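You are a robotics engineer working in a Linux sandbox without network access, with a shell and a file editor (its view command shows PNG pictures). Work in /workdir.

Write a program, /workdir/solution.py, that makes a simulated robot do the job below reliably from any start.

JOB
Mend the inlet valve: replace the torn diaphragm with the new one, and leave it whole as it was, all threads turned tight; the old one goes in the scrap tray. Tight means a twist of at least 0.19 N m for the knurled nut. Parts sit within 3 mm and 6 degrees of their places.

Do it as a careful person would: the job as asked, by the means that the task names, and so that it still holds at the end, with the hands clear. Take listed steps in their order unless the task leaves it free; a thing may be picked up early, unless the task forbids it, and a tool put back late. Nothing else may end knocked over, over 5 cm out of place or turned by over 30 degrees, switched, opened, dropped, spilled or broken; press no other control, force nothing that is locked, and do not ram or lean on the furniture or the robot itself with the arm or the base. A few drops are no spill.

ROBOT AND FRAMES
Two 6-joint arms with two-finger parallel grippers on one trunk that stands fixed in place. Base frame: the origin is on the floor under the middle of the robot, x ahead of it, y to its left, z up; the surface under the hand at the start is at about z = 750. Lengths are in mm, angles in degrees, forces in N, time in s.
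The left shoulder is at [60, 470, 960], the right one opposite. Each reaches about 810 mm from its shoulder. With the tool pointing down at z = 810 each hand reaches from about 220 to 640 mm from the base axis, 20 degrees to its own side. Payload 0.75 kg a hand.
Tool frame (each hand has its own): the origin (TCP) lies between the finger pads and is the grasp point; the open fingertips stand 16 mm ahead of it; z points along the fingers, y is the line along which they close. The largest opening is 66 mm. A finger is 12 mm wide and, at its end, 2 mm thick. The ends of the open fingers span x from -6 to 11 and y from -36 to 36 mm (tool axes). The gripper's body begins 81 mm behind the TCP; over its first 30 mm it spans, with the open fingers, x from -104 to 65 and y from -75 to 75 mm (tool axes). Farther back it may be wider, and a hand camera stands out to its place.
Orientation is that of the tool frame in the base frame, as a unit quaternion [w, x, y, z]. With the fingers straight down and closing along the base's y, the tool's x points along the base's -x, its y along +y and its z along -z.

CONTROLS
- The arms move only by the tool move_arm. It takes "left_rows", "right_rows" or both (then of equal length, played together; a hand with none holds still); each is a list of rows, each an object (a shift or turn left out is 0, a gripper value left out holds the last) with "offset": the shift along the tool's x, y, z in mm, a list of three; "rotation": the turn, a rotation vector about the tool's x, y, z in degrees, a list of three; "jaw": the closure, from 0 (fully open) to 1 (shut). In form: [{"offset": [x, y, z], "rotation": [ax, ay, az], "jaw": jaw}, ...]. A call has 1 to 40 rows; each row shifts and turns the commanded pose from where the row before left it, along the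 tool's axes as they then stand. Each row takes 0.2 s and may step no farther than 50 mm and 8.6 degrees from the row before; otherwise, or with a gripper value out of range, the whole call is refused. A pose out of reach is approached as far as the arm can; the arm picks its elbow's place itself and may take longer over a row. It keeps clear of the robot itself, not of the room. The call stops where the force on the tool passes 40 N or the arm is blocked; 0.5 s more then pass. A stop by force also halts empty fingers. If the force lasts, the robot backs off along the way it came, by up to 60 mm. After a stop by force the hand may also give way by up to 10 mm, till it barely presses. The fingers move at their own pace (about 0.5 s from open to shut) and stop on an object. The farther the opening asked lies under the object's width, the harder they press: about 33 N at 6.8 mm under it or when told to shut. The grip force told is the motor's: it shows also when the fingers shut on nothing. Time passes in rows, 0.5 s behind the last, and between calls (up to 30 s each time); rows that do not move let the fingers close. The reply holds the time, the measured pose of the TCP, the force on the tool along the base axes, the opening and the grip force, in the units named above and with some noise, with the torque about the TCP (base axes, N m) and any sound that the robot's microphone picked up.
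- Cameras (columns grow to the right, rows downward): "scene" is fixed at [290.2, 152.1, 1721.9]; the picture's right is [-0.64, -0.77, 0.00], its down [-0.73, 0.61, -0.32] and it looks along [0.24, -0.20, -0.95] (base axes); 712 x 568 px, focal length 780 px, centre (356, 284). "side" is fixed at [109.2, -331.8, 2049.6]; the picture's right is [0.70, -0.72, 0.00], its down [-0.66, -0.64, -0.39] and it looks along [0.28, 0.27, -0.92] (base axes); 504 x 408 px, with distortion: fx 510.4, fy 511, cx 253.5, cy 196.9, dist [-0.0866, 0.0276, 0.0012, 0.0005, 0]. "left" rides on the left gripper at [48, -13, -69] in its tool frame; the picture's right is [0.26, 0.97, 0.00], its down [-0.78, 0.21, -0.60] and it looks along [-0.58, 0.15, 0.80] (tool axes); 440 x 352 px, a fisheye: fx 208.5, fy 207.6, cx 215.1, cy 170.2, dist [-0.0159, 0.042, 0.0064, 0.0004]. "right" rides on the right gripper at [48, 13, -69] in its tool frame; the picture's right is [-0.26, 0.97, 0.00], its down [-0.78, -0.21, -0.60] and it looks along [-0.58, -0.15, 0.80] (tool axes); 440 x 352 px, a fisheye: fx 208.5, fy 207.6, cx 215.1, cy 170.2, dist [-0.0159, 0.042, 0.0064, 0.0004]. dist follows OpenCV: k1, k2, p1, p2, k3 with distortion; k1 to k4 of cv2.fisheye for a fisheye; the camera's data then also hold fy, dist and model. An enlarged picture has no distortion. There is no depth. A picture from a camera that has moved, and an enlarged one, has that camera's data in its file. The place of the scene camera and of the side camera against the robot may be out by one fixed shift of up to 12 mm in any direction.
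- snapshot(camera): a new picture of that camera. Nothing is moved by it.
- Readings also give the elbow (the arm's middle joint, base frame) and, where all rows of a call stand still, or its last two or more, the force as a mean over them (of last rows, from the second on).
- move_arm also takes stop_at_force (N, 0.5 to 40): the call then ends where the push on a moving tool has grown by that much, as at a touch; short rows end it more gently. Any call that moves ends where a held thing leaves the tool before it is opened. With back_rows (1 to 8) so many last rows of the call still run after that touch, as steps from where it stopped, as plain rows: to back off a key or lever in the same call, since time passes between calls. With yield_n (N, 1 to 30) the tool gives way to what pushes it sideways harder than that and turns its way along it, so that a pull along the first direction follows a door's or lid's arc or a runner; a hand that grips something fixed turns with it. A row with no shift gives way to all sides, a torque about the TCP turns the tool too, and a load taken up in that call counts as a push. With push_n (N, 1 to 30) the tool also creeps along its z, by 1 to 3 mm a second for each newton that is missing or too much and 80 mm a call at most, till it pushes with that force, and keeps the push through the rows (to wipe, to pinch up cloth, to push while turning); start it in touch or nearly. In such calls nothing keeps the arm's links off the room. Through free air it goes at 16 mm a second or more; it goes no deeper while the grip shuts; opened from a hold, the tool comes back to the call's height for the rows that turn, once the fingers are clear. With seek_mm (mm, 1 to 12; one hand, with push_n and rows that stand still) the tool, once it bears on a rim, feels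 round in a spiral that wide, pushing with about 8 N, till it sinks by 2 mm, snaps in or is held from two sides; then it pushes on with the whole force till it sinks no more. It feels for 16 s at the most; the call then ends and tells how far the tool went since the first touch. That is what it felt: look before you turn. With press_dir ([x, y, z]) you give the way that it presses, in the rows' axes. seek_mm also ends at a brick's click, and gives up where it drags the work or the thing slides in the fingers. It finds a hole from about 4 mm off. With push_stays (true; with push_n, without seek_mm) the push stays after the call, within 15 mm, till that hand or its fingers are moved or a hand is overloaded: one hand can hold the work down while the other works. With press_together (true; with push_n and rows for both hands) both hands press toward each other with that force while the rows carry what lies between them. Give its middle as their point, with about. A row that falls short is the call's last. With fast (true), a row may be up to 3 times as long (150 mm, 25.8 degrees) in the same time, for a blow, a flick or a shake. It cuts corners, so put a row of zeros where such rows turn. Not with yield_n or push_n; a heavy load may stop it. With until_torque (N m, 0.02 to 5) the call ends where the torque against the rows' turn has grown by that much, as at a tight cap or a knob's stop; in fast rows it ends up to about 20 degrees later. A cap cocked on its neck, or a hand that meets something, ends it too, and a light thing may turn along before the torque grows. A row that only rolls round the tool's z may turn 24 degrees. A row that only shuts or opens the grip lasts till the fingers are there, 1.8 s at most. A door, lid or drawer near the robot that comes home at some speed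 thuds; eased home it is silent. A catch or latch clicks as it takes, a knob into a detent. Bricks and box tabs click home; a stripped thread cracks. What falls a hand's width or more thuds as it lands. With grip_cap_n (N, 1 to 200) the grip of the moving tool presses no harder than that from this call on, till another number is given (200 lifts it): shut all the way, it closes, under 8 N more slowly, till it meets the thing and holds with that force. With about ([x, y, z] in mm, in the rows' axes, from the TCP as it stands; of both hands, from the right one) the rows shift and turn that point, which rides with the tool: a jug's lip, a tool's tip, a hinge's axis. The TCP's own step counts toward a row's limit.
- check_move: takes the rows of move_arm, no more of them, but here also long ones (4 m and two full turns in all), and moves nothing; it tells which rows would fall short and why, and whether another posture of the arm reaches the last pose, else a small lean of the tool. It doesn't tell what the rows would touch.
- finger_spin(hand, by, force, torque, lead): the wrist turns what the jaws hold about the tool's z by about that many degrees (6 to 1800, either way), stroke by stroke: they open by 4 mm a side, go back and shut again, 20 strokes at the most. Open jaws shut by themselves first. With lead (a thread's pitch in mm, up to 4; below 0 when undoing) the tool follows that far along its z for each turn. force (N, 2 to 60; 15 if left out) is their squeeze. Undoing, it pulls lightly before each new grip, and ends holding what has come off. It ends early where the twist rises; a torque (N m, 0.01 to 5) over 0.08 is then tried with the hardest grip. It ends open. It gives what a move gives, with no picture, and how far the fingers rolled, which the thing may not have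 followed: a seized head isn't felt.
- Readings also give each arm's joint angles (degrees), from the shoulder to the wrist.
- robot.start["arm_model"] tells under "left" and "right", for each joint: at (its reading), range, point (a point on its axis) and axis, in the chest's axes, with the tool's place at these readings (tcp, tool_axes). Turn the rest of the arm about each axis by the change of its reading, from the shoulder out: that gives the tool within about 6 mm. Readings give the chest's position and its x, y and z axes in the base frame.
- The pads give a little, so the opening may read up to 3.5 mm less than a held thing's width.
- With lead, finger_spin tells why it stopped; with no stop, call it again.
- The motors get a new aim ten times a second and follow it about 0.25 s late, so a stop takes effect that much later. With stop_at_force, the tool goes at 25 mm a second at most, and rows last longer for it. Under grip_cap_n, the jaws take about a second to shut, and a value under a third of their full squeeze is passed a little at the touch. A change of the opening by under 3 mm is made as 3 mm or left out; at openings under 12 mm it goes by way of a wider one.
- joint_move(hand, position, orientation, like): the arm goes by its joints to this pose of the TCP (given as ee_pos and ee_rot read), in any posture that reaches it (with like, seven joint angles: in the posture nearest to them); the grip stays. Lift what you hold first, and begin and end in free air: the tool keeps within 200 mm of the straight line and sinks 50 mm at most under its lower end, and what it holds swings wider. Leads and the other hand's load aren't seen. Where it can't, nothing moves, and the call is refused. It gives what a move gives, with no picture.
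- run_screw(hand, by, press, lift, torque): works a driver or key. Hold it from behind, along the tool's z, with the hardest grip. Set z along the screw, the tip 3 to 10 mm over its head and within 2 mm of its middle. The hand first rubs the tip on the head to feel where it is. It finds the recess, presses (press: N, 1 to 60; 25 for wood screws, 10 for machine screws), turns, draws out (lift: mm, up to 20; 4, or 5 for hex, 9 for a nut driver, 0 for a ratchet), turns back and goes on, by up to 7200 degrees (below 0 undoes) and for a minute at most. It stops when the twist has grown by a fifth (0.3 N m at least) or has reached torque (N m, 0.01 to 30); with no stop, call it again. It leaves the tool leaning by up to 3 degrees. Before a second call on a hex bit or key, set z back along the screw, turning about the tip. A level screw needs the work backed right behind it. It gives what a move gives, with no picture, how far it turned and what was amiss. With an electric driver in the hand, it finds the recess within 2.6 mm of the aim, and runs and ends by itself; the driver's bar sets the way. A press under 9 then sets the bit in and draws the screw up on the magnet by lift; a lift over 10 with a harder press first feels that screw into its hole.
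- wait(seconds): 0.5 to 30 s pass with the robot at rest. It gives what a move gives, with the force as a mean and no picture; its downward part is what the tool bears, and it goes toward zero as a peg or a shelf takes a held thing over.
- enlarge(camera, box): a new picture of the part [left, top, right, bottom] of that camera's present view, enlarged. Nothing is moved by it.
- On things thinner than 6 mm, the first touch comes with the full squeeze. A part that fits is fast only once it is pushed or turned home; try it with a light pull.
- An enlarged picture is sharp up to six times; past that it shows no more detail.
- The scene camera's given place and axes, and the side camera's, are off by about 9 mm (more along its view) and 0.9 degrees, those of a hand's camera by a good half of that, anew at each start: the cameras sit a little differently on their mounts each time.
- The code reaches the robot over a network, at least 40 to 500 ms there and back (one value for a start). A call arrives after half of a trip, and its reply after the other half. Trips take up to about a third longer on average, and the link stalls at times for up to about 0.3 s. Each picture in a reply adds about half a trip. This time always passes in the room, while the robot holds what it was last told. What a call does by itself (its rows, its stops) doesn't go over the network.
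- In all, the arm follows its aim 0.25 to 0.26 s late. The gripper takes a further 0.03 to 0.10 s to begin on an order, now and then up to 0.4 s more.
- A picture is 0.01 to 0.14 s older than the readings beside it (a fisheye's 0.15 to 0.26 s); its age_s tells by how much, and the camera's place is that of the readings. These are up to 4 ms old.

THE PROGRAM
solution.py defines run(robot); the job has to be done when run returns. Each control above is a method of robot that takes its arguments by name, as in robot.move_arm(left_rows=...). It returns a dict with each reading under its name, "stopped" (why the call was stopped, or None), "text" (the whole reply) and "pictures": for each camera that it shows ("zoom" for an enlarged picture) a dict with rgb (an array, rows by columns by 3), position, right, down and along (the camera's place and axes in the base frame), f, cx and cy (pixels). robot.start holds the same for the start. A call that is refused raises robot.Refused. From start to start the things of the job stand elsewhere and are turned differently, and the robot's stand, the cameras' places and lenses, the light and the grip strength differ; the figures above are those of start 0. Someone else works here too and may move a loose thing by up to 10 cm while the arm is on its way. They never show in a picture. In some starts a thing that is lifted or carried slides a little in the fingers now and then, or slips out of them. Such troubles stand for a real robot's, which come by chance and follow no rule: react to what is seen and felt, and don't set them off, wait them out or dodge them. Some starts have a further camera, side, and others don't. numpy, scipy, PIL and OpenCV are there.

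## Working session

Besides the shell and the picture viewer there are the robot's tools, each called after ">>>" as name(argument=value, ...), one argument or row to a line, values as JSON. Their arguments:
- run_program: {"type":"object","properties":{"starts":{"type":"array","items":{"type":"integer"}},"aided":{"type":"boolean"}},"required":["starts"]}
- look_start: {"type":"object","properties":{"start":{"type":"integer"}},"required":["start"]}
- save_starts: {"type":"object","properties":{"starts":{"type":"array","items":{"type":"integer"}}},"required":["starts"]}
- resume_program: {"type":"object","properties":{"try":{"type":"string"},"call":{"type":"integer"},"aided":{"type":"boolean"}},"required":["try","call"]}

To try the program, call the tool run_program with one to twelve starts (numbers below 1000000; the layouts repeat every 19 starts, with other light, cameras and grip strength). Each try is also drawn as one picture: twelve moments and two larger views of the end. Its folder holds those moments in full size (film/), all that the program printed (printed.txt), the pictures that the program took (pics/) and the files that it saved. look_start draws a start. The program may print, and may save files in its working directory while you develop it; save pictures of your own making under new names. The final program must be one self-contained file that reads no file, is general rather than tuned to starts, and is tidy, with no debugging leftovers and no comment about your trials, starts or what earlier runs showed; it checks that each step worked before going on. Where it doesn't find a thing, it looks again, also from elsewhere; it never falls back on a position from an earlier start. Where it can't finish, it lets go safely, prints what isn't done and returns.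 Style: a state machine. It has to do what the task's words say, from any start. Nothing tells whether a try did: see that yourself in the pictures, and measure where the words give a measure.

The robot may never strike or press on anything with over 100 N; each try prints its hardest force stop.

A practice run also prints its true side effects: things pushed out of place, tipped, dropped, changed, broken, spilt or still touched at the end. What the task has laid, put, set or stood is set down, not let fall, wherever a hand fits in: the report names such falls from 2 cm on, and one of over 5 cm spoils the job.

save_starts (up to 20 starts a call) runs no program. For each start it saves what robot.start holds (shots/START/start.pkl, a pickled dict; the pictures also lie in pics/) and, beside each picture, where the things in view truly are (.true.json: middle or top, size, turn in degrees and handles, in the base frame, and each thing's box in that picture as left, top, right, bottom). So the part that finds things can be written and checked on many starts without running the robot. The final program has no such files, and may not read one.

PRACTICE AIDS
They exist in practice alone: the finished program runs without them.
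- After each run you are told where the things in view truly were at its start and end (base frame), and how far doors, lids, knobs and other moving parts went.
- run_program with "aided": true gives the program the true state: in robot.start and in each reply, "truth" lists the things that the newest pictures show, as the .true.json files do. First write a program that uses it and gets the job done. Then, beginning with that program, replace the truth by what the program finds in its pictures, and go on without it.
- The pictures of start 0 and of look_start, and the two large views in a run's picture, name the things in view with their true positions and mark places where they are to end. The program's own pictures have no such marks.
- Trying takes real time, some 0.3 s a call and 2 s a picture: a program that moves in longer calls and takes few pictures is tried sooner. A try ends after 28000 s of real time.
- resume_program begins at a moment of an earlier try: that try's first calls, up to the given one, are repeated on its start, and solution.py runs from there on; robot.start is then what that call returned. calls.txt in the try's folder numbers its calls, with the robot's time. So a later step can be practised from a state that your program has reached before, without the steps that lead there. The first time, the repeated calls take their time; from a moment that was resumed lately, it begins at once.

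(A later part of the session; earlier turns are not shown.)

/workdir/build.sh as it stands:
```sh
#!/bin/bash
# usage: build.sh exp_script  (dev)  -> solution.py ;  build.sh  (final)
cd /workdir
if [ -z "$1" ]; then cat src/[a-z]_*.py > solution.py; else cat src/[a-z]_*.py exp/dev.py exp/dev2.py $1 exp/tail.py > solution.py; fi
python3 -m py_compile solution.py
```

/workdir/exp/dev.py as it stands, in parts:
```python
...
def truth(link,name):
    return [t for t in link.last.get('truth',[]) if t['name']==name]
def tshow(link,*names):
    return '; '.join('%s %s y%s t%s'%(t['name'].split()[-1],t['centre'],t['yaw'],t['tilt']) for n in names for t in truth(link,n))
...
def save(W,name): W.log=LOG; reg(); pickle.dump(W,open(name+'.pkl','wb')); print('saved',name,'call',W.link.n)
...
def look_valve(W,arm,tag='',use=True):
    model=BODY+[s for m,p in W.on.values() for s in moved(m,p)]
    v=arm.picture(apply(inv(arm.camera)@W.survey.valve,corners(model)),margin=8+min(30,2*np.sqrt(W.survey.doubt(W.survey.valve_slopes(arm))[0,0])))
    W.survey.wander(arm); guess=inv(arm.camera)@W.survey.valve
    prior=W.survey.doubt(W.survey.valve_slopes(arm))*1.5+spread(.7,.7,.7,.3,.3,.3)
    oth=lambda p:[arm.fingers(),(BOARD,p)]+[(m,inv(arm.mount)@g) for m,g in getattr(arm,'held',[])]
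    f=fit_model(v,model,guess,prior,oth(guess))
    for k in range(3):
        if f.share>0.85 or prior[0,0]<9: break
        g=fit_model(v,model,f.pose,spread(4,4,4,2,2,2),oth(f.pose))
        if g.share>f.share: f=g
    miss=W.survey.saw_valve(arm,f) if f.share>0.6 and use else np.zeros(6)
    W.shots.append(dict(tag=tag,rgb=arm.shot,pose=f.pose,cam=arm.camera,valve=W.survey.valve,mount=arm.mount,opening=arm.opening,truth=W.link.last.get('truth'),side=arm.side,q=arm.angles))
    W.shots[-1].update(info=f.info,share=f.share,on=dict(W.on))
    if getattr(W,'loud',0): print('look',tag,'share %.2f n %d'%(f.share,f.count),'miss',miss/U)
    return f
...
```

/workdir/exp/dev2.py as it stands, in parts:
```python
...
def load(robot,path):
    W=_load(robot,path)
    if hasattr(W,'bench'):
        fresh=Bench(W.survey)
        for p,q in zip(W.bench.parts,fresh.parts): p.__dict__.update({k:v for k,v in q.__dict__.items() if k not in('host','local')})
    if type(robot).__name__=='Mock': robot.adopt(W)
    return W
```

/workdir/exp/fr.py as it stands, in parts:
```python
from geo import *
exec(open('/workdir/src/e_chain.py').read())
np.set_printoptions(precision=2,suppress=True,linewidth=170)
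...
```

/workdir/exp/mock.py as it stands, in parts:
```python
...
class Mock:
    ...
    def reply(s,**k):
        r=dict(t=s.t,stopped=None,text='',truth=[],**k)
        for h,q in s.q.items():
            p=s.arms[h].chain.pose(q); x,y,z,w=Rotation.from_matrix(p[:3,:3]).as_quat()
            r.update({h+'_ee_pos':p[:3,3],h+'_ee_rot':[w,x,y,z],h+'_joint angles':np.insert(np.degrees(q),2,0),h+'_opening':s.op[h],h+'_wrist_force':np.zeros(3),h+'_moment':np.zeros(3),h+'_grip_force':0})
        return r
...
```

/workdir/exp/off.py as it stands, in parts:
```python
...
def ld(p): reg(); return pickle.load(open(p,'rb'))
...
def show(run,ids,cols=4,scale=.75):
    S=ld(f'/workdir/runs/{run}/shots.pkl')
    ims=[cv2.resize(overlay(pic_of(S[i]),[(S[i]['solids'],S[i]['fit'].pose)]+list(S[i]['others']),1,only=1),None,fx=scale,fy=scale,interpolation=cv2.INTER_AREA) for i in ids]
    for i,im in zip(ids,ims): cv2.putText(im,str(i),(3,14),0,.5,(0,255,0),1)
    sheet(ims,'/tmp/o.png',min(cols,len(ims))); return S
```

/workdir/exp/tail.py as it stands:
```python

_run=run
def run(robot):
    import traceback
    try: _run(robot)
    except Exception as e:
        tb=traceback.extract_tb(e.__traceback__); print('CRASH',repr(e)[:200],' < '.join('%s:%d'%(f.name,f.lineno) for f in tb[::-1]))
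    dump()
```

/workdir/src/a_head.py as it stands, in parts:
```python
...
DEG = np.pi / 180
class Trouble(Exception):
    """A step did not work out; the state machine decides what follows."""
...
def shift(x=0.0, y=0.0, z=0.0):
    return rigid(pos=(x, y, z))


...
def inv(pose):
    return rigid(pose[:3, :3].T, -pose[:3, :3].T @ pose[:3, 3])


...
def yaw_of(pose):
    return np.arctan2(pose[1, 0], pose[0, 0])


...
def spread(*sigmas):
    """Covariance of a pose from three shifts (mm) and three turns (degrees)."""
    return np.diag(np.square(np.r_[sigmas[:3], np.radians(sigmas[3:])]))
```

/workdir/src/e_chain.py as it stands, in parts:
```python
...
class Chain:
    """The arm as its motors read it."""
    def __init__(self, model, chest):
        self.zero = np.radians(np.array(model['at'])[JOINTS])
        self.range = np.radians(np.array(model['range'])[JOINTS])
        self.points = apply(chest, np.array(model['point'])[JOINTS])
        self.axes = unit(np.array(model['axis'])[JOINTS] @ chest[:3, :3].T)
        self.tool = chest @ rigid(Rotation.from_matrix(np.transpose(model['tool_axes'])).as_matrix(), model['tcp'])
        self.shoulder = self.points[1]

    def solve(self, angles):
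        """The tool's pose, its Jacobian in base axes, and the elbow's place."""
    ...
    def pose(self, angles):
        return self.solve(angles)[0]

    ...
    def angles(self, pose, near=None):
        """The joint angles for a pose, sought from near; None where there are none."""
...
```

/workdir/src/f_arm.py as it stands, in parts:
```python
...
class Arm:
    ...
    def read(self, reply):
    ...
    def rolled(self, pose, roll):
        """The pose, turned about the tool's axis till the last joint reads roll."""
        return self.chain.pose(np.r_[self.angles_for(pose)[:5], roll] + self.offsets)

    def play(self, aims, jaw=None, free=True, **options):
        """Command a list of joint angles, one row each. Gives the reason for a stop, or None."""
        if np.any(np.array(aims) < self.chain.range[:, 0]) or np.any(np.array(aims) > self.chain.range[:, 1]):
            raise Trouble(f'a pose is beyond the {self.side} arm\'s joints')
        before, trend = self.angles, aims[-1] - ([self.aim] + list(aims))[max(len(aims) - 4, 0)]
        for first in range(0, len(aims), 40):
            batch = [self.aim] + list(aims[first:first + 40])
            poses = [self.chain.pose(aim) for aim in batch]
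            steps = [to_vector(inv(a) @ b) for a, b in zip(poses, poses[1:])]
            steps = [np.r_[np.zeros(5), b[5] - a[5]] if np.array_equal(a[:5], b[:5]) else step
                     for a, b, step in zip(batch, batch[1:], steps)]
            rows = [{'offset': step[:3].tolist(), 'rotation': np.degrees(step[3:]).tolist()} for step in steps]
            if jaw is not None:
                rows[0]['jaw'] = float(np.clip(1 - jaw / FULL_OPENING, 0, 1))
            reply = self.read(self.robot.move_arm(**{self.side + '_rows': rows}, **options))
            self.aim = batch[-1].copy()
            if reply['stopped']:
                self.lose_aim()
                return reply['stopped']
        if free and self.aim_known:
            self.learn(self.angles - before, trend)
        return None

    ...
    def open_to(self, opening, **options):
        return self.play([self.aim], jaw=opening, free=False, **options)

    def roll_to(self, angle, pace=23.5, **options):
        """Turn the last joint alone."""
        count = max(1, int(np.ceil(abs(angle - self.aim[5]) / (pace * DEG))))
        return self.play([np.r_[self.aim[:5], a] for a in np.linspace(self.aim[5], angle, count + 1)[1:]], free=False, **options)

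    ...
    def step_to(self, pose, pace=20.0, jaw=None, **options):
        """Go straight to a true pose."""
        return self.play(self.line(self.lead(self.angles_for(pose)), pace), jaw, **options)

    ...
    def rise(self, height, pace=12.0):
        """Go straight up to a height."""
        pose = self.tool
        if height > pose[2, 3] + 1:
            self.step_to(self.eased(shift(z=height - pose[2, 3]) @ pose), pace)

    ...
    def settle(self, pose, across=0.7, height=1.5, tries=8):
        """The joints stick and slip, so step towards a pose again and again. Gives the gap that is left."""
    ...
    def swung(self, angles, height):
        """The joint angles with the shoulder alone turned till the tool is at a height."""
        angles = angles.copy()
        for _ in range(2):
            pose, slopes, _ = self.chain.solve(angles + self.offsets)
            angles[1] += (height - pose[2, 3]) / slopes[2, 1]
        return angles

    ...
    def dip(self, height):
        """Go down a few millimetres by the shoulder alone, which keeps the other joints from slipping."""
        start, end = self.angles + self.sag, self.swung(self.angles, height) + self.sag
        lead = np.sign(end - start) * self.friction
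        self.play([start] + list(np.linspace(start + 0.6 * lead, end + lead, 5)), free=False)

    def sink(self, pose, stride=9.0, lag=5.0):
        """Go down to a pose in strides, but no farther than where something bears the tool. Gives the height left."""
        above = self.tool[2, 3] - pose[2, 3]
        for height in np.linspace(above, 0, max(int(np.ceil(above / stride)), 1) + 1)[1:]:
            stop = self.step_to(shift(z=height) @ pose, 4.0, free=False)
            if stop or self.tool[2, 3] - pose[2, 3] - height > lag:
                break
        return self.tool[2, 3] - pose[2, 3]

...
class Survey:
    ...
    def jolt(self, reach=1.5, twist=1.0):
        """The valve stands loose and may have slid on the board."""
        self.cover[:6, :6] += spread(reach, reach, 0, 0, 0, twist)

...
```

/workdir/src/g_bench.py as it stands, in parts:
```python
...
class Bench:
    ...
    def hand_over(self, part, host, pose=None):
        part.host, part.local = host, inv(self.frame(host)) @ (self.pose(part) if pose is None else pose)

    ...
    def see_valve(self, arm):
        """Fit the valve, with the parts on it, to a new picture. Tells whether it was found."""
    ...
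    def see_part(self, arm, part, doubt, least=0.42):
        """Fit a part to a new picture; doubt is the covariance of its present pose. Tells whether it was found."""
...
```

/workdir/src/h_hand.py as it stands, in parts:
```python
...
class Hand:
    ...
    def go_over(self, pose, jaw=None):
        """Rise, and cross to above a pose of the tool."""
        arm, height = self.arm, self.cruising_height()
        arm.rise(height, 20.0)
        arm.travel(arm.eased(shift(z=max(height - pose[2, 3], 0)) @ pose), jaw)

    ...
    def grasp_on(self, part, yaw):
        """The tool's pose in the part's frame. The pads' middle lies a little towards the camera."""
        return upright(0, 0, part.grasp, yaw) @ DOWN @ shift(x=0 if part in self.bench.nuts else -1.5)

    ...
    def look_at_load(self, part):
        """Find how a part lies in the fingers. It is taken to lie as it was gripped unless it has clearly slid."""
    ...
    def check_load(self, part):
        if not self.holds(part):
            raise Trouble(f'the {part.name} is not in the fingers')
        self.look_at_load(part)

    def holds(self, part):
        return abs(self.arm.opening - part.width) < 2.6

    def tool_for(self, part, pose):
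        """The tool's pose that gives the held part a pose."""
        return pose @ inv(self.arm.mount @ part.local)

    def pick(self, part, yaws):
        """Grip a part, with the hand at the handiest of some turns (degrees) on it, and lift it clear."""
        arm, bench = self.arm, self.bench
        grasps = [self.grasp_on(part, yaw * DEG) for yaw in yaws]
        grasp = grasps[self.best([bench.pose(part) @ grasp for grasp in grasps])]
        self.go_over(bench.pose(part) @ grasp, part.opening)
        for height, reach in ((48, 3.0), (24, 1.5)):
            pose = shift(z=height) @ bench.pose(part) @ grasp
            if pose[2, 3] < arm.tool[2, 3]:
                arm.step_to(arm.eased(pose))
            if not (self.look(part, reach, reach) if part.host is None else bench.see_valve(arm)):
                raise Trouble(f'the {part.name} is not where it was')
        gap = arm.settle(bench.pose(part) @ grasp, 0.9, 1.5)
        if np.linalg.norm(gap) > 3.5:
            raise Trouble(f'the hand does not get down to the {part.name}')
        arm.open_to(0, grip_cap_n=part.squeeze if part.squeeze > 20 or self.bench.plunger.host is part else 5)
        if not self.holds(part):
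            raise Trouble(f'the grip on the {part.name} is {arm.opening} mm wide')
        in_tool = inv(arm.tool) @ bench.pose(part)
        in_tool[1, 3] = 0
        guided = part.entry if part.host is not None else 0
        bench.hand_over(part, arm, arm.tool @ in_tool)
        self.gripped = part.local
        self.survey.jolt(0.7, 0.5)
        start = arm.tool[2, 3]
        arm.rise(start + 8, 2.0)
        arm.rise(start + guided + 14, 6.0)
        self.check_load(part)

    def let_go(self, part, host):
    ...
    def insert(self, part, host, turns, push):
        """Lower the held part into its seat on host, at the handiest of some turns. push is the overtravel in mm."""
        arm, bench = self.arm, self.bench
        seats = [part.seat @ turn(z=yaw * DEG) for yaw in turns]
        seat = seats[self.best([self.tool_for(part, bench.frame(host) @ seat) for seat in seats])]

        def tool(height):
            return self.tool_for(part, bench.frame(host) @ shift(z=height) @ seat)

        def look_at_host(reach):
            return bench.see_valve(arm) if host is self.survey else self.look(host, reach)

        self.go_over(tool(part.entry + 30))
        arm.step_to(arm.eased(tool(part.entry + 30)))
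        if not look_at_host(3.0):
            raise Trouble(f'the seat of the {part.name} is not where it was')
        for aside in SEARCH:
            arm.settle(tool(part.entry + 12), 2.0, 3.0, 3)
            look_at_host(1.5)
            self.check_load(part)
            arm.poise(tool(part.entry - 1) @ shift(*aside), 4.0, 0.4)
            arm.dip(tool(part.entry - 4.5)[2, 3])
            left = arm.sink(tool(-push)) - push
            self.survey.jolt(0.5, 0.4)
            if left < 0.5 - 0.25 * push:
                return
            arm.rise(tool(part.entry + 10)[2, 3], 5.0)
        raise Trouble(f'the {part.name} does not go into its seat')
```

```bash
cd /workdir && grep -v settle runs/032_start4/trace.txt | tail -n +4 | head -90
```

```text
  jaw 0 13.7 
  see#2 torn diaphragm@hand False 0.38 n111 [-0.6  0.3  0.1 -0.3  1.4 -0. ]
  see#3 torn diaphragm@hand False 0.36 n78 [-2.5 -0.7 -3.  -0.8  2.9 -0. ]
SET_DOWN torn diaphragm call 500
  see#4 torn diaphragm@hand False 0.39 n126 [-0.8 -1.4 -0.4 -0.8  3.1 -0. ]
  see#5 torn diaphragm@hand False 0.38 n91 [-1.8 -1.1 -2.4 -0.7  2.5 -0. ]
  sink left 2.2 [0.8 1.7] F 6.2
  sink left 5.1 [0.6 2. ] F 10.7
  jaw 30 30.0 
  see#6 torn diaphragm True 0.80 n313 [ 0.6  0.6  0.7  0.4 -0.7  0. ]
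PICK new diaphragm call 520
  see#7 new diaphragm True 0.76 n262 [ 0.2  0.5 -0.8  0.   1.2  0. ]
  see#8 new diaphragm True 0.67 n270 [-0.1  0.1  0.5 -0.4  0.8 -0. ]
  jaw 0 16.8 
  see#9 new diaphragm@hand True 0.68 n232 [ 0.8 -0.2  0.2  0.1  0.1  0. ]
INSERT new diaphragm call 531
  see#10 valve True 0.99 n239 [-0.1  0.  -0.3  0.1 -0.   0. ]
  see#11 valve True 0.99 n213 [ 0.3 -0.2  0.5 -0.  -0.  -0. ]
  see#12 new diaphragm@hand True 0.58 n178 [ 0.8 -0.1  0.1  0.1  0.2  0. ]
  poise [ 0.2 -0.2] up 2.4 call 542
  dip lag 3.4 F 3.4
  sink left 5.7 [0.7 0.5] F 9.0
  see#13 valve True 0.99 n214 [-0.1  0.1  0.8 -0.  -0.1 -0. ]
  see#14 new diaphragm@hand True 0.59 n180 [ 0.8 -0.2  0.1  0.   0.2  0. ]
  poise [-0.3 -0.2] up 3.2 call 550
  dip lag 3.9 F 5.8
  sink left 13.8 [0.7 1. ] F 11.1
  see#15 valve True 0.91 n229 [-0.1 -0.1  0.3  0.  -0.1  0. ]
  see#16 new diaphragm@hand True 0.56 n181 [ 0.2 -0.3  0.1  0.   1.9  0. ]
  poise [0.1 0.5] up 4.4 call 558
  dip lag 3.8 F 6.7
  sink left 4.2 [-0.1  0.7] F 9.8
  jaw 30 30.0 
  see#17 new diaphragm True 0.44 n86 [ 0.1  0.2 -0.1 -0.1  0.  -0. ]
  see#18 bonnet True 0.84 n97 [-2.3  1.9  0.6  4.7 -3.4 -1.7]
  see#19 bonnet True 0.87 n105 [-0.   0.2  0.4  1.4 -0.   0.2]
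PICK bonnet call 570
  see#20 bonnet True 0.82 n162 [ 0.8 -0.2  0.3  0.9  1.3 -0.3]
  see#21 bonnet True 0.92 n152 [ 0.2  0.2  0.2  0.4 -0.1  0. ]
  jaw 0 19.3 
  see#22 bonnet@hand True 0.90 n129 [-0.6 -0.4  0.4 -0.2  0.5  0.2]
INSERT bonnet call 581
  see#23 valve True 0.99 n132 [ 0.2 -0.6 -0.   0.  -0.   0.1]
  see#24 valve True 0.98 n129 [-0.1  0.5  0.1  0.  -0.   0. ]
  see#25 bonnet@hand True 0.96 n138 [-0.6 -0.4  0.4 -0.2  0.3  0.2]
  poise [0.1 0. ] up 2.4 call 590
  dip lag 2.2 F -2.1
  sink left 30.0 [0.3 1.1] F 5.7
  see#26 valve True 1.00 n141 [-0.2  0.1  0.2  0.   0.  -0. ]
  see#27 bonnet@hand True 0.97 n138 [-0.6 -0.4  0.4 -0.2  0.3  0.1]
  poise [0.3 0.3] up 4.7 call 603
  dip lag 3.6 F 1.2
  sink left 3.8 [0.4 1.1] F 3.8
  see#28 valve True 1.00 n141 [ 0.1 -0.1 -0.1  0.  -0.  -0. ]
  see#29 bonnet@hand True 0.95 n135 [-1.2 -0.2  0.4 -0.   1.   0.1]
  poise [-0.5 -0.1] up 4.0 call 619
  dip lag 2.2 F -0.3
  sink left 3.4 [0.7 0.3] F 5.9
  jaw 36 36.1 
  see#30 valve True 0.94 n282 [ 0.1  0.3  0.1 -0.1  0.1 -0. ]
  see#31 bonnet True 0.84 n113 [ 0.7  0.1  0.   0.  -0.  -0.1]
LOCAL [ 0.43  0.5  41.72  0.18  0.1  -0.07]
  see#32 coil True 0.62 n148 [-1.8 -0.3  4.3  5.7 -7.5 -1.5]
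  see#33 coil True 0.69 n160 [-0.3  0.3  0.3  0.6 -0.6  1.4]
PICK coil call 639
  see#34 coil True 0.87 n210 [ 0.7 -0.  -1.5  1.3  0.3 -0.8]
  see#35 coil True 0.77 n204 [ 0.1  0.1 -0.2  0.2  0.2  0. ]
  jaw 0 40.0 
  see#36 coil@hand True 0.80 n227 [-0.   0.2  0.3 -0.   0.1  1. ]
INSERT coil call 650
  see#37 valve True 0.97 n269 [-0.3 -0.3  0.1  0.  -0.1  0. ]
  see#38 valve True 0.97 n255 [-0.3  0.7  0.4  0.1  0.  -0. ]
  see#39 coil@hand True 0.80 n222 [ 0.3  0.2  0.2 -0.1  0.   0.5]
  poise [-0.3 -0.3] up 4.3 call 663
  dip lag 3.7 F 0.9
  sink left 4.2 [ 0.5 -0.5] F 3.2
  see#40 valve True 0.81 n206 [ 0.3 -0.5  0.3 -0.  -0.1  0. ]
  see#41 coil@hand True 0.78 n218 [ 0.3  0.2  0.2 -0.2  0.   0.4]
  poise [-0.   0.5] up 5.1 call 677
  dip lag -0.8 F -1.6
  sink left 2.8 [1.  0.4] F 7.3
  jaw 54 54.0 
  see#42 valve True 0.90 n373 [ 0.3  0.   0.   0.  -0.4 -0. ]
  see#43 coil True 0.88 n232 [-0.4 -0.1  0.4 -0.   0.1  0.1]
LOCAL [-0.68  0.88 64.41  0.13  0.23  0.05]
  see#44 yoke True 0.99 n220 [-3.4  1.4  0.1  2.  -0.6 -1.1]
  see#45 yoke True 0.99 n231 [ 0.1  0.2  0.2  0.2 -0.1  0. ]
PICK yoke call 693
  see#46 yoke True 0.90 n220 [ 0.3 -0.5 -0.9  1.9  0.6 -0.3]
  see#47 yoke True 0.89 n239 [-0.2 -0.4  0.3  0.4  0.2 -0. ]
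```

```bash
cd /workdir
python3 - <<'E'
p='src/e_chain.py'; s=open(p).read()
s=s.replace("        self.shoulder = self.points[1]\n","        self.shoulder = self.points[1]\n        self.roll_way = np.sign(self.axes[5] @ self.tool[:3, 2])\n")
open(p,'w').write(s)
p='src/f_arm.py'; s=open(p).read()
s=s.replace("np.r_[np.zeros(5), b[5] - a[5]] if","np.r_[np.zeros(5), self.chain.roll_way * (b[5] - a[5])] if")
a=s.index("        start, end = self.angles + self.sag, self.swung"); b=s.index("    def sink")
s=s[:a]+'''        start, end = self.angles + self.sag, self.swung(self.angles, height) + self.sag
        lead = np.sign(end - start) * self.friction
        self.play([start] + list(np.linspace(start + 0.6 * lead, end + lead, 5)), free=False)
        if self.tool[2, 3] > height + 1.5 and self.aim_known:
            self.play(list(np.linspace(self.aim, self.aim + self.swung(self.angles, height) - self.angles, 4)[1:]), free=False)

'''+s[b:]
open(p,'w').write(s)
p='src/h_hand.py'; s=open(p).read()
s=s.replace("if left < 0.5 - 0.25 * push:","if left < 1.8:")
open(p,'w').write(s)
p='exp/dev2.py'; s=open(p).read()
s=s.replace("    if hasattr(W,'bench'):","    for a in W.arms.values(): a.chain.roll_way=np.sign(a.chain.axes[5]@a.chain.tool[:3,2])\n    if hasattr(W,'bench'):")
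open(p,'w').write(s)
E
cat > exp/e12.py <<'E'

def run(robot):
    W=load(robot,'/workdir/runs/032_start4/yoke.pkl'); L,R=W.arms['left'],W.arms['right']; B,H=W.bench,W.hand
    print(L.chain.roll_way,R.chain.roll_way)
    try:
        n=B.nuts[1]; seat=n.seat; H.pick(n,range(0,360,30))
        n.seat=seat@shift(z=6); n.entry=5.7
        T=R.rolled(H.tool_for(n,W.survey.valve@n.seat),-160*DEG); yaw=yaw_of(inv(W.survey.valve@n.seat)@T@R.mount@n.local)/DEG
        H.insert(n,W.survey,(yaw,),3); save(W,'on')
        for k in range(8):
            if k:
                B.see_valve(R); R.settle(R.rolled(B.pose(n)@H.grasp_on(n,0),-160*DEG),.8,1.5); R.open_to(0)
            if k==5: save(W,'near')
            if k<5: R.roll_to(160*DEG); m=[R.moment[2]]
            else:
                m=[]
                while R.aim[5]<155*DEG:
                    R.roll_to(R.aim[5]+(20 if not m or abs(m[-1][2])<.12 else 4)*DEG,pace=7); m.append((R.angles[5]/DEG,(R.aim-R.angles)[5]/DEG,R.moment[2]))
                    if 'crack' in R.reply['text'] or abs(R.moment[2])>.3: print(R.reply['text'][-200:]); break
            print(k,'z',(inv(W.survey.valve)@R.tool)[2,3].round(1),np.array(m[-7:]).tolist() if k<5 else np.round(m[-6:],2).tolist())
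            if abs(R.moment[2])>.3: break
            B.hand_over(n,W.survey,W.survey.valve@seat@shift(z=max(6-.89*(k+1),0))); R.open_to(38); R.roll_to(-160*DEG); W.survey.jolt(1,1)
            B.see_part(R,n,spread(.5,.5,1.5,.3,.3,.1)); print('  nut',n.local[:3,3],tshow(W.link,'knurled nut')[:60])
        save(W,'tight')
        for k in range(14):
            R.roll_to(R.aim[5]+3*DEG); B.see_valve(R); print('%.1f %.1f %.2f'%(R.angles[5]/DEG,(R.aim-R.angles)[5]/DEG,R.moment[2]),truth(W.link,'inlet valve body')[:1] and truth(W.link,'inlet valve body')[0]['yaw'],[l for l in R.reply['text'].split('\n') if 'sound' in l or 'heard' in l],end='|')
    finally:
        save(W,'end')
E
./build.sh exp/e12.py; python3 exp/mock.py | tail -1
```

```text
mock 4 t 230
```

>>> resume_program(
  try="032_start4",
  call=734,
  aided=true,
)

```text
start 4: the program ran to its end; ended at 1136 s after 162 calls; force stops 0; side effects: inlet nut0 is still touched; picture: runs/033_start4/film.png
truly, at the start (base frame, mm): inlet valve body middle [428.0, -96.0, 816.0], turned -89.0 degrees; new diaphragm middle [411.0, -233.0, 770.0], turned -100.0 degrees; valve bonnet middle [428.0, -96.0, 832.0], turned -89.0 degrees; spacer ring middle [428.0, -96.0, 819.0], turned -89.0 degrees; solenoid coil middle [416.0, -96.0, 839.0], turned -89.0 degrees; yoke plate middle [428.0, -96.0, 857.0], turned -89.0 degrees; coil plug middle [393.0, -97.0, 842.0], turned -89.0 degrees; knurled nut middle [427.0, -58.0, 869.0], turned -89.0 degrees; knurled nut middle [429.0, -134.0, 869.0], turned -89.0 degrees; inlet scrap top [435.0, 186.0, 763.0], turned -100.0 degrees; scrap tray middle [435.0, 186.0, 770.0], turned -100.0 degrees; inlet valve parts board middle [456.0, -36.0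, 754.0], turned -100.0 degrees
truly, at the end (base frame, mm): inlet valve body middle [426.0, -97.0, 816.0], turned -88.0 degrees; valve bonnet middle [426.0, -97.0, 832.0], turned -88.0 degrees; spacer ring middle [425.0, -97.0, 819.0], turned -88.0 degrees; solenoid coil middle [414.0, -96.0, 839.0], turned -88.0 degrees; yoke plate middle [426.0, -97.0, 861.0], turned 92.0 degrees; coil plug middle [391.0, -97.0, 842.0], turned -88.0 degrees; knurled nut middle [427.0, -135.0, 868.0], turned -175.0 degrees; knurled nut middle [501.0, -211.0, 766.0], turned 29.0 degrees; torn diaphragm middle [291.0, -61.0, 761.0], turned -118.0 degrees; inlet scrap top [435.0, 186.0, 763.0], turned -100.0 degrees; inlet valve parts board middle [456.0, -36.0, 754.0], turned -100.0 degrees; scrap tray middle [435.0, 186.0, 770.0], turned -100.0 degrees; inlet valve leaflet middle [758.0, 107.0, 883.0], turned -96.0 degrees; green shorts middle [702.0, 478.0, 781.0], its own corners (two of the hem, then the upper outer ends) [[743.0, 525.0, 751.0], [636.0, 505.0, 751.0], [624.0, 494.0, 784.0], [699.0, 584.0, 752.0]], the middle of its top edge [622.0, 444.0, 807.0], 22% lying open; teal napkin middle [619.0, -506.0, 769.0], its own corners [[691.0, -514.0, 752.0], [665.0, -587.0, 751.0], [624.0, -536.0, 799.0], [642.0, -422.0, 751.0]], 26% lying open
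-1.0 1.0
saved on call 764
0 z 126.6 [0.01]
  nut [ 37.52   0.32 106.46] nut [429.0, -133.0, 874.0] y-156.0 t0; nut [501.0, -211.0, 7
1 z 125.7 [0.0]
  nut [ 37.32   0.48 105.87] nut [429.0, -133.0, 873.0] y-116.0 t0; nut [501.0, -211.0, 7
2 z 125.4 [0.02]
  nut [ 38.07  -0.48 106.26] nut [428.0, -133.0, 872.0] y-75.0 t0; nut [501.0, -211.0, 76
3 z 125.6 [0.0]
  nut [ 37.39   0.34 103.99] nut [428.0, -134.0, 871.0] y-34.0 t0; nut [501.0, -211.0, 76
4 z 123.1 [0.04]
  nut [ 37.26   0.52 102.98] nut [428.0, -134.0, 870.0] y6.0 t0; nut [501.0, -211.0, 766.
saved near call 802
5 z 124.6 [[79.41, 0.8, 0.13], [83.63, 0.58, 0.01], [103.71, 0.5, 0.07], [123.53, 0.68, 0.09], [143.6, 0.61, 0.0], [163.51, 0.7, 0.09]]
  nut [ 38.07   0.39 102.43] nut [428.0, -134.0, 869.0] y43.0 t0; nut [501.0, -211.0, 766
6 z 123.7 [[59.59, 0.35, 0.1], [79.3, 0.65, 0.07], [99.6, 0.34, 0.02], [119.31, 0.63, 0.07], [139.7, 0.25, -0.01], [159.7, 0.24, 0.02]]
  nut [ 37.89   0.14 102.22] nut [427.0, -135.0, 869.0] y83.0 t0; nut [501.0, -211.0, 766

right_elbow: [210.2, -327.0, 1185.0]
right joints allow a turn about the tool's z of: [100.0, -240.0]
chest position: [0.2, 0.0, 959.9]
chest axes: [[1.0, 0.0, 0.0], [0.0, 1.0, 0.0], [0.0, 0.0, 1.0]]
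7 z 122.4 [[-16.92, 0.85, 0.13], [-12.35, 0.28, 0.08], [7.48, 0.45, 0.08], [27.47, 0.46, 0.05], [47.29, 0.64, 0.11], [65.83, 2.1, 0.35]]
saved tight call 868
69.4 1.5 0.32 -88.0 []|72.6 1.3 0.25 -88.0 []|75.5 1.4 0.24 -88.0 []|78.8 1.1 0.18 -88.0 []|82.1 0.8 0.21 -88.0 []|84.8 1.2 0.26 -88.0 []|87.7 1.2 0.22 -88.0 []|90.6 1.4 0.22 -88.0 []|93.4 1.5 0.29 -88.0 []|96.5 1.5 0.29 -88.0 []|99.5 1.4 0.25 -88.0 []|102.6 1.3 0.23 -88.0 []|105.5 1.4 0.22 -88.0 []|108.8 1.1 0.26 -88.0 []|saved end call 896
```

```bash
cd /workdir && grep -v settle runs/033_start4/trace.txt | head -24
```

```text
PICK nut call 734
  see#0 nut True 0.81 n114 [-3.2 -1.6  0.3 -0.6  0.1  0. ]
  see#1 nut True 0.84 n160 [-0.3 -0.1  0.2  0.1  0.1  0. ]
  jaw 0 23.8 
  see#2 nut@hand True 0.65 n133 [ 0.7  0.3  0.1 -0.1 -0.1 -0. ]
INSERT nut call 750
  see#3 valve True 0.90 n365 [-0.5  0.7  0.1  0.2  0.2 -0. ]
  see#4 valve True 0.91 n334 [ 0.1  0.2 -0.2  0.1  0.1 -0.1]
  see#5 nut@hand True 0.70 n146 [ 0.8  0.3  0.4  0.3 -0.4 -0. ]
  poise [ 0.1 -0.4] up 5.3 call 761
  dip lag -1.1 F 3.2
  sink left 3.1 [0.6 0.6] F 10.1
  jaw 38 37.8 
  see#6 nut True 0.59 n112 [-0.5  0.3 -0.9 -0.  -0.   0. ]
  see#7 valve True 0.88 n315 [-0.1  0.3 -0.2  0.1  0.1 -0.1]
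  jaw 0 24.1 
  jaw 38 38.1 
  see#8 nut True 0.72 n137 [-0.7  0.5 -0.6 -0.  -0.  -0. ]
  see#9 valve True 0.87 n307 [-0.3  0.3 -0.2  0.1  0.1  0. ]
  jaw 0 24.1 
  jaw 38 38.1 
  see#10 nut True 0.69 n129 [ 0.1 -0.5  0.6  0.  -0.   0. ]
  see#11 valve True 0.82 n290 [ 0.7 -0.8  0.2  0.2  0.  -0.6]
  jaw 0 23.8 
```

```bash
cd /workdir
python3 -c "
exec(open('/workdir/exp/off.py').read())
S=show('033_start4',[5,20,34],3,1)
for i,s in enumerate(S):
    if i in(3,13,15,16,17,18,19,20,21,22,26,30,34): print(i,s['call'],[(t['name'][:4],t['centre'][2],t['foot_top_z'],t['yaw'],t['tilt']) for t in s['truth'] if t['name'] in('yoke plate','solenoid coil') or t['name']=='knurled nut' and t['centre'][2]>800])
"
```

```text
Traceback (most recent call last):
  File "<string>", line 3, in <module>
    S=show('033_start4',[5,20,34],3,1)
  File "<string>", line 49, in show
IndexError: list index out of range
```

View /tmp/o.png

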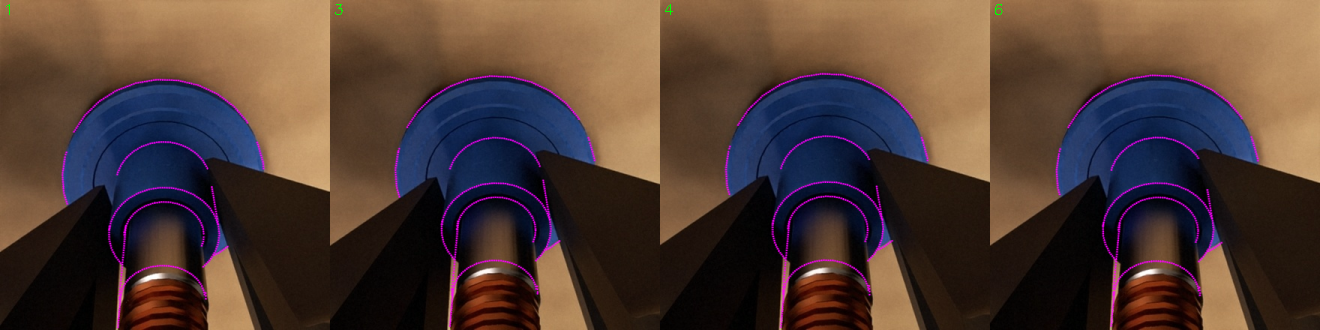

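```bash
cd /workdir && rm /tmp/o.png; python3 -c "
exec(open('/workdir/exp/off.py').read())
S=show('033_start4',[5,17,-1],3,.8)
for i,s in enumerate(S):
    if i in(3,12,14,15,16,17,18,19,20,24,28,len(S)-1): print(i,s['call'],[(t['name'][:4],t['centre'][2],t['foot_top_z'],t['yaw'],t['tilt']) for t in s['truth'] if t['name'] in('yoke plate',) or t['name']=='knurled nut' and t['centre'][2]>800])
"
```

```text
3 755 [('yoke', 858.0, [854.0, 862.0], 93.0, 0), ('knur', 910.0, [902.0, 917.0], 164.0, 1)]
12 791 [('yoke', 858.0, [854.0, 862.0], 93.0, 0), ('knur', 871.0, [864.0, 878.0], -34.0, 0)]
14 798 [('yoke', 858.0, [854.0, 862.0], 92.0, 0), ('knur', 870.0, [863.0, 878.0], 6.0, 0)]
15 799 [('yoke', 858.0, [854.0, 862.0], 92.0, 0), ('knur', 870.0, [863.0, 878.0], 6.0, 0)]
16 822 [('yoke', 858.0, [854.0, 862.0], 92.0, 0), ('knur', 869.0, [862.0, 877.0], 43.0, 0)]
17 823 [('yoke', 858.0, [854.0, 862.0], 92.0, 0), ('knur', 869.0, [862.0, 877.0], 43.0, 0)]
18 851 [('yoke', 859.0, [852.0, 865.0], 92.0, 3), ('knur', 869.0, [861.0, 876.0], 83.0, 0)]
19 852 [('yoke', 859.0, [852.0, 865.0], 92.0, 3), ('knur', 869.0, [861.0, 876.0], 83.0, 0)]
20 870 [('yoke', 861.0, [849.0, 872.0], 92.0, 9), ('knur', 868.0, [861.0, 875.0], -145.0, 0)]
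24 878 [('yoke', 861.0, [849.0, 873.0], 92.0, 9), ('knur', 868.0, [861.0, 875.0], -157.0, 0)]
28 886 [('yoke', 861.0, [849.0, 873.0], 92.0, 9), ('knur', 868.0, [861.0, 875.0], -168.0, 0)]
33 896 [('yoke', 861.0, [848.0, 873.0], 92.0, 10), ('knur', 868.0, [861.0, 875.0], -175.0, 0)]
```

View /tmp/o.png

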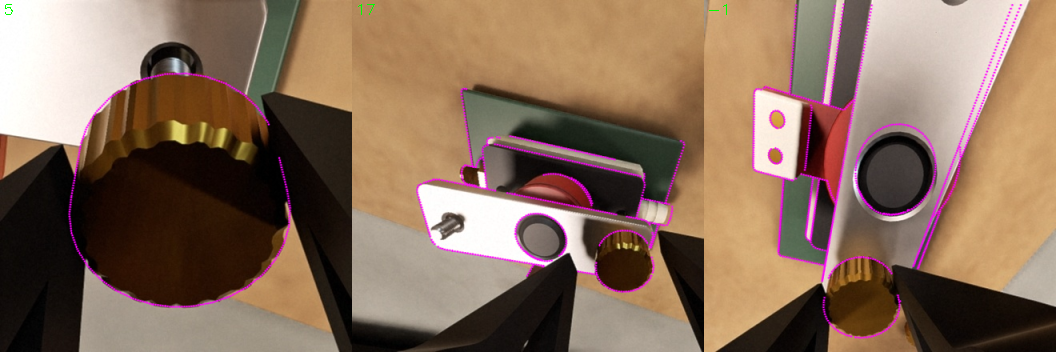

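```bash
cd /workdir && cat > exp/e12.py <<'E'

def run(robot):
    W=load(robot,'/workdir/runs/033_start4/near.pkl'); L,R=W.arms['left'],W.arms['right']; B,H=W.bench,W.hand
    def off(n,up): B.hand_over(n,W.survey,W.survey.valve@n.seat@shift(z=up)); R.open_to(38); W.survey.jolt(1,1)
    def on(n):
        R.roll_to(-160*DEG); B.see_valve(R); R.settle(R.rolled(B.pose(n)@H.grasp_on(n,0),-160*DEG),.8,1.5); R.open_to(0)
    def cross(n): H.go_over(R.rolled(B.pose(n)@H.grasp_on(n,0),-160*DEG)); R.step_to(R.rolled(shift(z=25)@B.pose(n)@H.grasp_on(n,0),-160*DEG)); on(n)
    def state(): B.see_valve(R); print(' >',[(t['name'][:4],t['centre'][2],t['yaw'],t['tilt']) for t in W.link.last.get('truth',[]) if t['name'] in('yoke plate','knurled nut','inlet valve body')])
    def slow(limit,step=16):
        m=[]
        while R.aim[5]<150*DEG and abs(R.moment[2])<limit or not m:
            R.roll_to(R.aim[5]+step*DEG,pace=8); m.append(R.moment[2]); x=[k for k in R.reply if 'sound' in k or 'hear' in k]
            if x: print(x,R.reply[x[0]])
        print(' '.join('%d'%(100*v) for v in m)); return abs(m[-1])>=limit
    try:
        a,b=B.nuts[1],B.nuts[0]
        R.roll_to(160*DEG); off(a,.7); on(a); R.roll_to(20*DEG); off(a,.2); state(); R.rise(930)
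        H.pick(b,range(0,360,30)); seat=b.seat; b.seat=seat@shift(z=6); b.entry=5.7
        T=R.rolled(H.tool_for(b,W.survey.valve@b.seat),-160*DEG); yaw=yaw_of(inv(W.survey.valve@b.seat)@T@R.mount@b.local)/DEG
        H.insert(b,W.survey,(yaw,),3); b.seat=seat
        for k in range(6):
            if k: on(b)
            R.roll_to(160*DEG); off(b,6-.89*(k+1))
        state(); save(W,'both')
        for n,limit in((b,.3),(a,.3),(b,.3),(a,.3),(b,2),(a,2)):
            cross(n)
            for k in range(2):
                if k: on(n)
                done=slow(limit); off(n,0); state()
                if done or limit>1: break
    finally:
        save(W,'end')
E
./build.sh exp/e12.py; python3 exp/mock.py | tail -1
```

```text
mock 4 t 571
```

>>> resume_program(
  try="033_start4",
  call=802,
  aided=true,
)

```text
start 4: the program ran to its end; ended at 1070 s after 22 calls; force stops 0; side effects: none; picture: runs/034_start4/film.png
truly, at the start (base frame, mm): inlet valve body middle [428.0, -96.0, 816.0], turned -89.0 degrees; new diaphragm middle [411.0, -233.0, 770.0], turned -100.0 degrees; valve bonnet middle [428.0, -96.0, 832.0], turned -89.0 degrees; spacer ring middle [428.0, -96.0, 819.0], turned -89.0 degrees; solenoid coil middle [416.0, -96.0, 839.0], turned -89.0 degrees; yoke plate middle [428.0, -96.0, 857.0], turned -89.0 degrees; coil plug middle [393.0, -97.0, 842.0], turned -89.0 degrees; knurled nut middle [427.0, -58.0, 869.0], turned -89.0 degrees; knurled nut middle [429.0, -134.0, 869.0], turned -89.0 degrees; inlet scrap top [435.0, 186.0, 763.0], turned -100.0 degrees; scrap tray middle [435.0, 186.0, 770.0], turned -100.0 degrees; inlet valve parts board middle [456.0, -36.0, 754.0], turned -100.0 degrees
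truly, at the end (base frame, mm): inlet valve body middle [426.0, -97.0, 816.0], turned -88.0 degrees; valve bonnet middle [426.0, -97.0, 832.0], turned -88.0 degrees; spacer ring middle [425.0, -97.0, 819.0], turned -88.0 degrees; solenoid coil middle [415.0, -97.0, 839.0], turned -88.0 degrees; yoke plate middle [426.0, -96.0, 858.0], turned 92.0 degrees; coil plug middle [391.0, -97.0, 842.0], turned -88.0 degrees; knurled nut middle [427.0, -135.0, 869.0], turned -133.0 degrees; knurled nut middle [504.0, -211.0, 766.0], turned 26.0 degrees; torn diaphragm middle [291.0, -61.0, 761.0], turned -118.0 degrees; inlet scrap top [435.0, 186.0, 763.0], turned -100.0 degrees; inlet valve parts board middle [456.0, -36.0, 754.0], turned -100.0 degrees; teal napkin middle [619.0, -506.0, 769.0], its own corners [[691.0, -514.0, 752.0], [665.0, -587.0, 751.0], [624.0, -536.0, 799.0], [642.0, -422.0, 751.0]], 26% lying open; scrap tray middle [435.0, 186.0, 770.0], turned -100.0 degrees; inlet valve leaflet middle [758.0, 107.0, 883.0], turned -96.0 degrees; green shorts middle [702.0, 478.0, 781.0], its own corners (two of the hem, then the upper outer ends) [[743.0, 525.0, 751.0], [636.0, 505.0, 751.0], [624.0, 494.0, 784.0], [699.0, 584.0, 752.0]], the middle of its top edge [622.0, 444.0, 807.0], 22% lying open
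 > [('inle', 816.0, -88.0, 0), ('yoke', 858.0, 92.0, 0), ('knur', 869.0, -133.0, 0), ('knur', 766.0, 29.0, 0)]
STOP stopped in row 10 (right hand): the held thing left the tool; the commanded pose is now th
saved end call 824
CRASH Trouble('the nut is not in the fingers') check_load:1012 < pick:1049 < g:1275 < run:1306 < run:1325
```

```bash
cd /workdir && tail -n 7 runs/034_start4/trace.txt; tail -n 4 runs/034_start4/calls.txt | cut -c1-260; python3 -c "
exec(open('/workdir/exp/off.py').read())
W=ld('runs/034_start4/end.pkl'); R=W.arms['right']
for l in W.log[-4:]: print(R.chain.pose(l[3]+R.offsets)[:3,3],l[5],l[7],l[9])
print(R.opening,R.reply['stopped'],R.reply['right_grip_force'],[l for l in R.reply['text'].split('\n')][-3:],list(R.reply))"
```

```text
  jaw 38 37.8 
  see#1 valve True 0.86 n284 [ 0.1  0.5  0.3 -0.1 -0.1 -0.7]
PICK nut call 813
  see#2 nut True 0.85 n120 [-4.5 -1.6  0.4 -0.5 -0.2  0. ]
  see#3 nut True 0.81 n145 [-0.1 -0.3  0.4  0.1 -0.  -0. ]
  settle [ 0.2 -0.1  1.5] call 821
  jaw 0 24.1 
821 1064.6 s move_arm
822 1065.6 s move_arm
823 1068.8 s move_arm
824 1070.2 s move_arm
[ 494.75 -217.67  780.93] [-6.8 -4.8 -0.9] 2 1064.6
[ 494.93 -217.71  780.93] [-2.93 -1.05 -0.24] 1 1065.6
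[ 496.56 -215.64  793.41] [-7.7 -5.4  0. ] 10 1068.8
[ 498.82 -214.    803.85] [ 5.6  3.9 -7.9] 4 1070.2
0.0 None 26.3 ["right joints allow a turn about the tool's z of: [170.0, -180.0]", 'chest position: [0.2, 0.0, 959.9]', 'chest axes: [[1.0, 0.0, 0.0], [0.0, 1.0, 0.0], [0.0, 0.0, 1.0]]'] ['stopped', 'text', 't', 'left_ee_pos', 'left_ee_rot', 'left_wrist_force', 'left_moment', 'left_opening', 'left_grip_force', 'left_joint angles', 'left_elbow', 'right_ee_pos', 'right_ee_rot', 'right_wrist_force', 'right_moment', 'right_opening', 'right_grip_force', 'right_joint angles', 'right_elbow', "right joints allow a turn about the tool's z of", 'chest position', 'chest axes', 'truth', 'pictures']
```

```bash
cd /workdir && python3 - <<'E'
p='src/h_hand.py'; s=open(p).read()
s=s.replace("""        bench.hand_over(part, arm, arm.tool @ in_tool)
""","""        origin = part.host, part.local
        bench.hand_over(part, arm, arm.tool @ in_tool)
""")
s=s.replace("""        arm.rise(start + guided + 14, 6.0)
        self.check_load(part)
""","""        if self.holds(part):
            arm.rise(start + guided + 14, 6.0)
        if not self.holds(part):
            part.host, part.local = origin
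            raise Trouble(f'the {part.name} slipped out of the fingers')
        self.look_at_load(part)
""")
open(p,'w').write(s)
p='exp/e12.py'; s=open(p).read()
s=s.replace("        H.pick(b,range(0,360,30)); seat","""        for k in range(3):
            try: H.pick(b,range(0,360,30)); break
            except Trouble as e: print(e); R.open_to(38)
        seat""")
open(p,'w').write(s)
E
./build.sh exp/e12.py; python3 exp/mock.py | tail -1
```

```text
mock 4 t 571
```

>>> resume_program(
  try="033_start4",
  call=802,
  aided=true,
)

```text
start 4: the program ran to its end; ended at 1314 s after 213 calls; force stops 0; side effects: none; picture: runs/035_start4/film.png
truly, at the start (base frame, mm): inlet valve body middle [428.0, -96.0, 816.0], turned -89.0 degrees; new diaphragm middle [411.0, -233.0, 770.0], turned -100.0 degrees; valve bonnet middle [428.0, -96.0, 832.0], turned -89.0 degrees; spacer ring middle [428.0, -96.0, 819.0], turned -89.0 degrees; solenoid coil middle [416.0, -96.0, 839.0], turned -89.0 degrees; yoke plate middle [428.0, -96.0, 857.0], turned -89.0 degrees; coil plug middle [393.0, -97.0, 842.0], turned -89.0 degrees; knurled nut middle [427.0, -58.0, 869.0], turned -89.0 degrees; knurled nut middle [429.0, -134.0, 869.0], turned -89.0 degrees; inlet scrap top [435.0, 186.0, 763.0], turned -100.0 degrees; scrap tray middle [435.0, 186.0, 770.0], turned -100.0 degrees; inlet valve parts board middle [456.0, -36.0, 754.0], turned -100.0 degrees
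truly, at the end (base frame, mm): inlet valve body middle [438.0, -118.0, 816.0], turned -109.0 degrees; valve bonnet middle [437.0, -119.0, 832.0], turned -109.0 degrees; spacer ring middle [437.0, -119.0, 819.0], turned -109.0 degrees; solenoid coil middle [427.0, -114.0, 839.0], turned -109.0 degrees; yoke plate middle [438.0, -118.0, 857.0], turned 71.0 degrees; coil plug middle [405.0, -107.0, 842.0], turned -109.0 degrees; knurled nut middle [425.0, -154.0, 869.0], turned 142.0 degrees; knurled nut middle [450.0, -82.0, 869.0], turned 149.0 degrees; torn diaphragm middle [291.0, -61.0, 761.0], turned -118.0 degrees; inlet scrap top [435.0, 186.0, 763.0], turned -100.0 degrees; inlet valve parts board middle [456.0, -36.0, 754.0], turned -100.0 degrees; scrap tray middle [435.0, 186.0, 770.0], turned -100.0 degrees; inlet valve leaflet middle [758.0, 107.0, 883.0], turned -96.0 degrees; green shorts middle [702.0, 478.0, 781.0], its own corners (two of the hem, then the upper outer ends) [[743.0, 525.0, 751.0], [636.0, 505.0, 751.0], [624.0, 494.0, 784.0], [699.0, 584.0, 752.0]], the middle of its top edge [622.0, 444.0, 807.0], 22% lying open; teal napkin middle [619.0, -506.0, 769.0], its own corners [[691.0, -514.0, 752.0], [665.0, -587.0, 751.0], [624.0, -536.0, 799.0], [642.0, -422.0, 751.0]], 26% lying open
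 > [('inle', 816.0, -88.0, 0), ('yoke', 858.0, 92.0, 0), ('knur', 869.0, -132.0, 0), ('knur', 766.0, 29.0, 0)]
 > [('inle', 816.0, -85.0, 0), ('yoke', 858.0, 95.0, 0), ('knur', 869.0, -129.0, 0), ('knur', 869.0, 96.0, 0)]
saved both call 882
3 2 2 4 5 1 2 4 1 4 3 1 2 5 11 21 26 28 40
 > [('inle', 816.0, -85.0, 0), ('yoke', 858.0, 95.0, 0), ('knur', 869.0, -129.0, 0), ('knur', 869.0, 173.0, 0)]
14 26 34
 > [('inle', 816.0, -85.0, 0), ('yoke', 857.0, 95.0, 0), ('knur', 869.0, -174.0, 0), ('knur', 869.0, 173.0, 0)]
28 37
 > [('inle', 816.0, -85.0, 0), ('yoke', 857.0, 95.0, 0), ('knur', 869.0, -174.0, 0), ('knur', 869.0, 173.0, 0)]
32
 > [('inle', 816.0, -85.0, 0), ('yoke', 857.0, 95.0, 0), ('knur', 869.0, 178.0, 0), ('knur', 869.0, 173.0, 0)]
STOP stopped in row 2 (right hand): the held thing left the tool; the commanded pose is now the
28 30 24 3 30 3 1 2 -1 2 -1 2 4 9 5 3 1 4 1 0
 > [('inle', 817.0, -85.0, 2), ('yoke', 859.0, 95.0, 2), ('knur', 870.0, 178.0, 2), ('knur', 870.0, 173.0, 2)]
STOP stopped in row 2 (right hand): the held thing left the tool; the commanded pose is now the
25 38 28 43 28 28 -1 0 4 2 1 -1 2 0 3 -2 0 2 3 1
 > [('inle', 816.0, -109.0, 0), ('yoke', 857.0, 71.0, 0), ('knur', 869.0, 142.0, 0), ('knur', 869.0, 149.0, 0)]
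saved end call 1015
```

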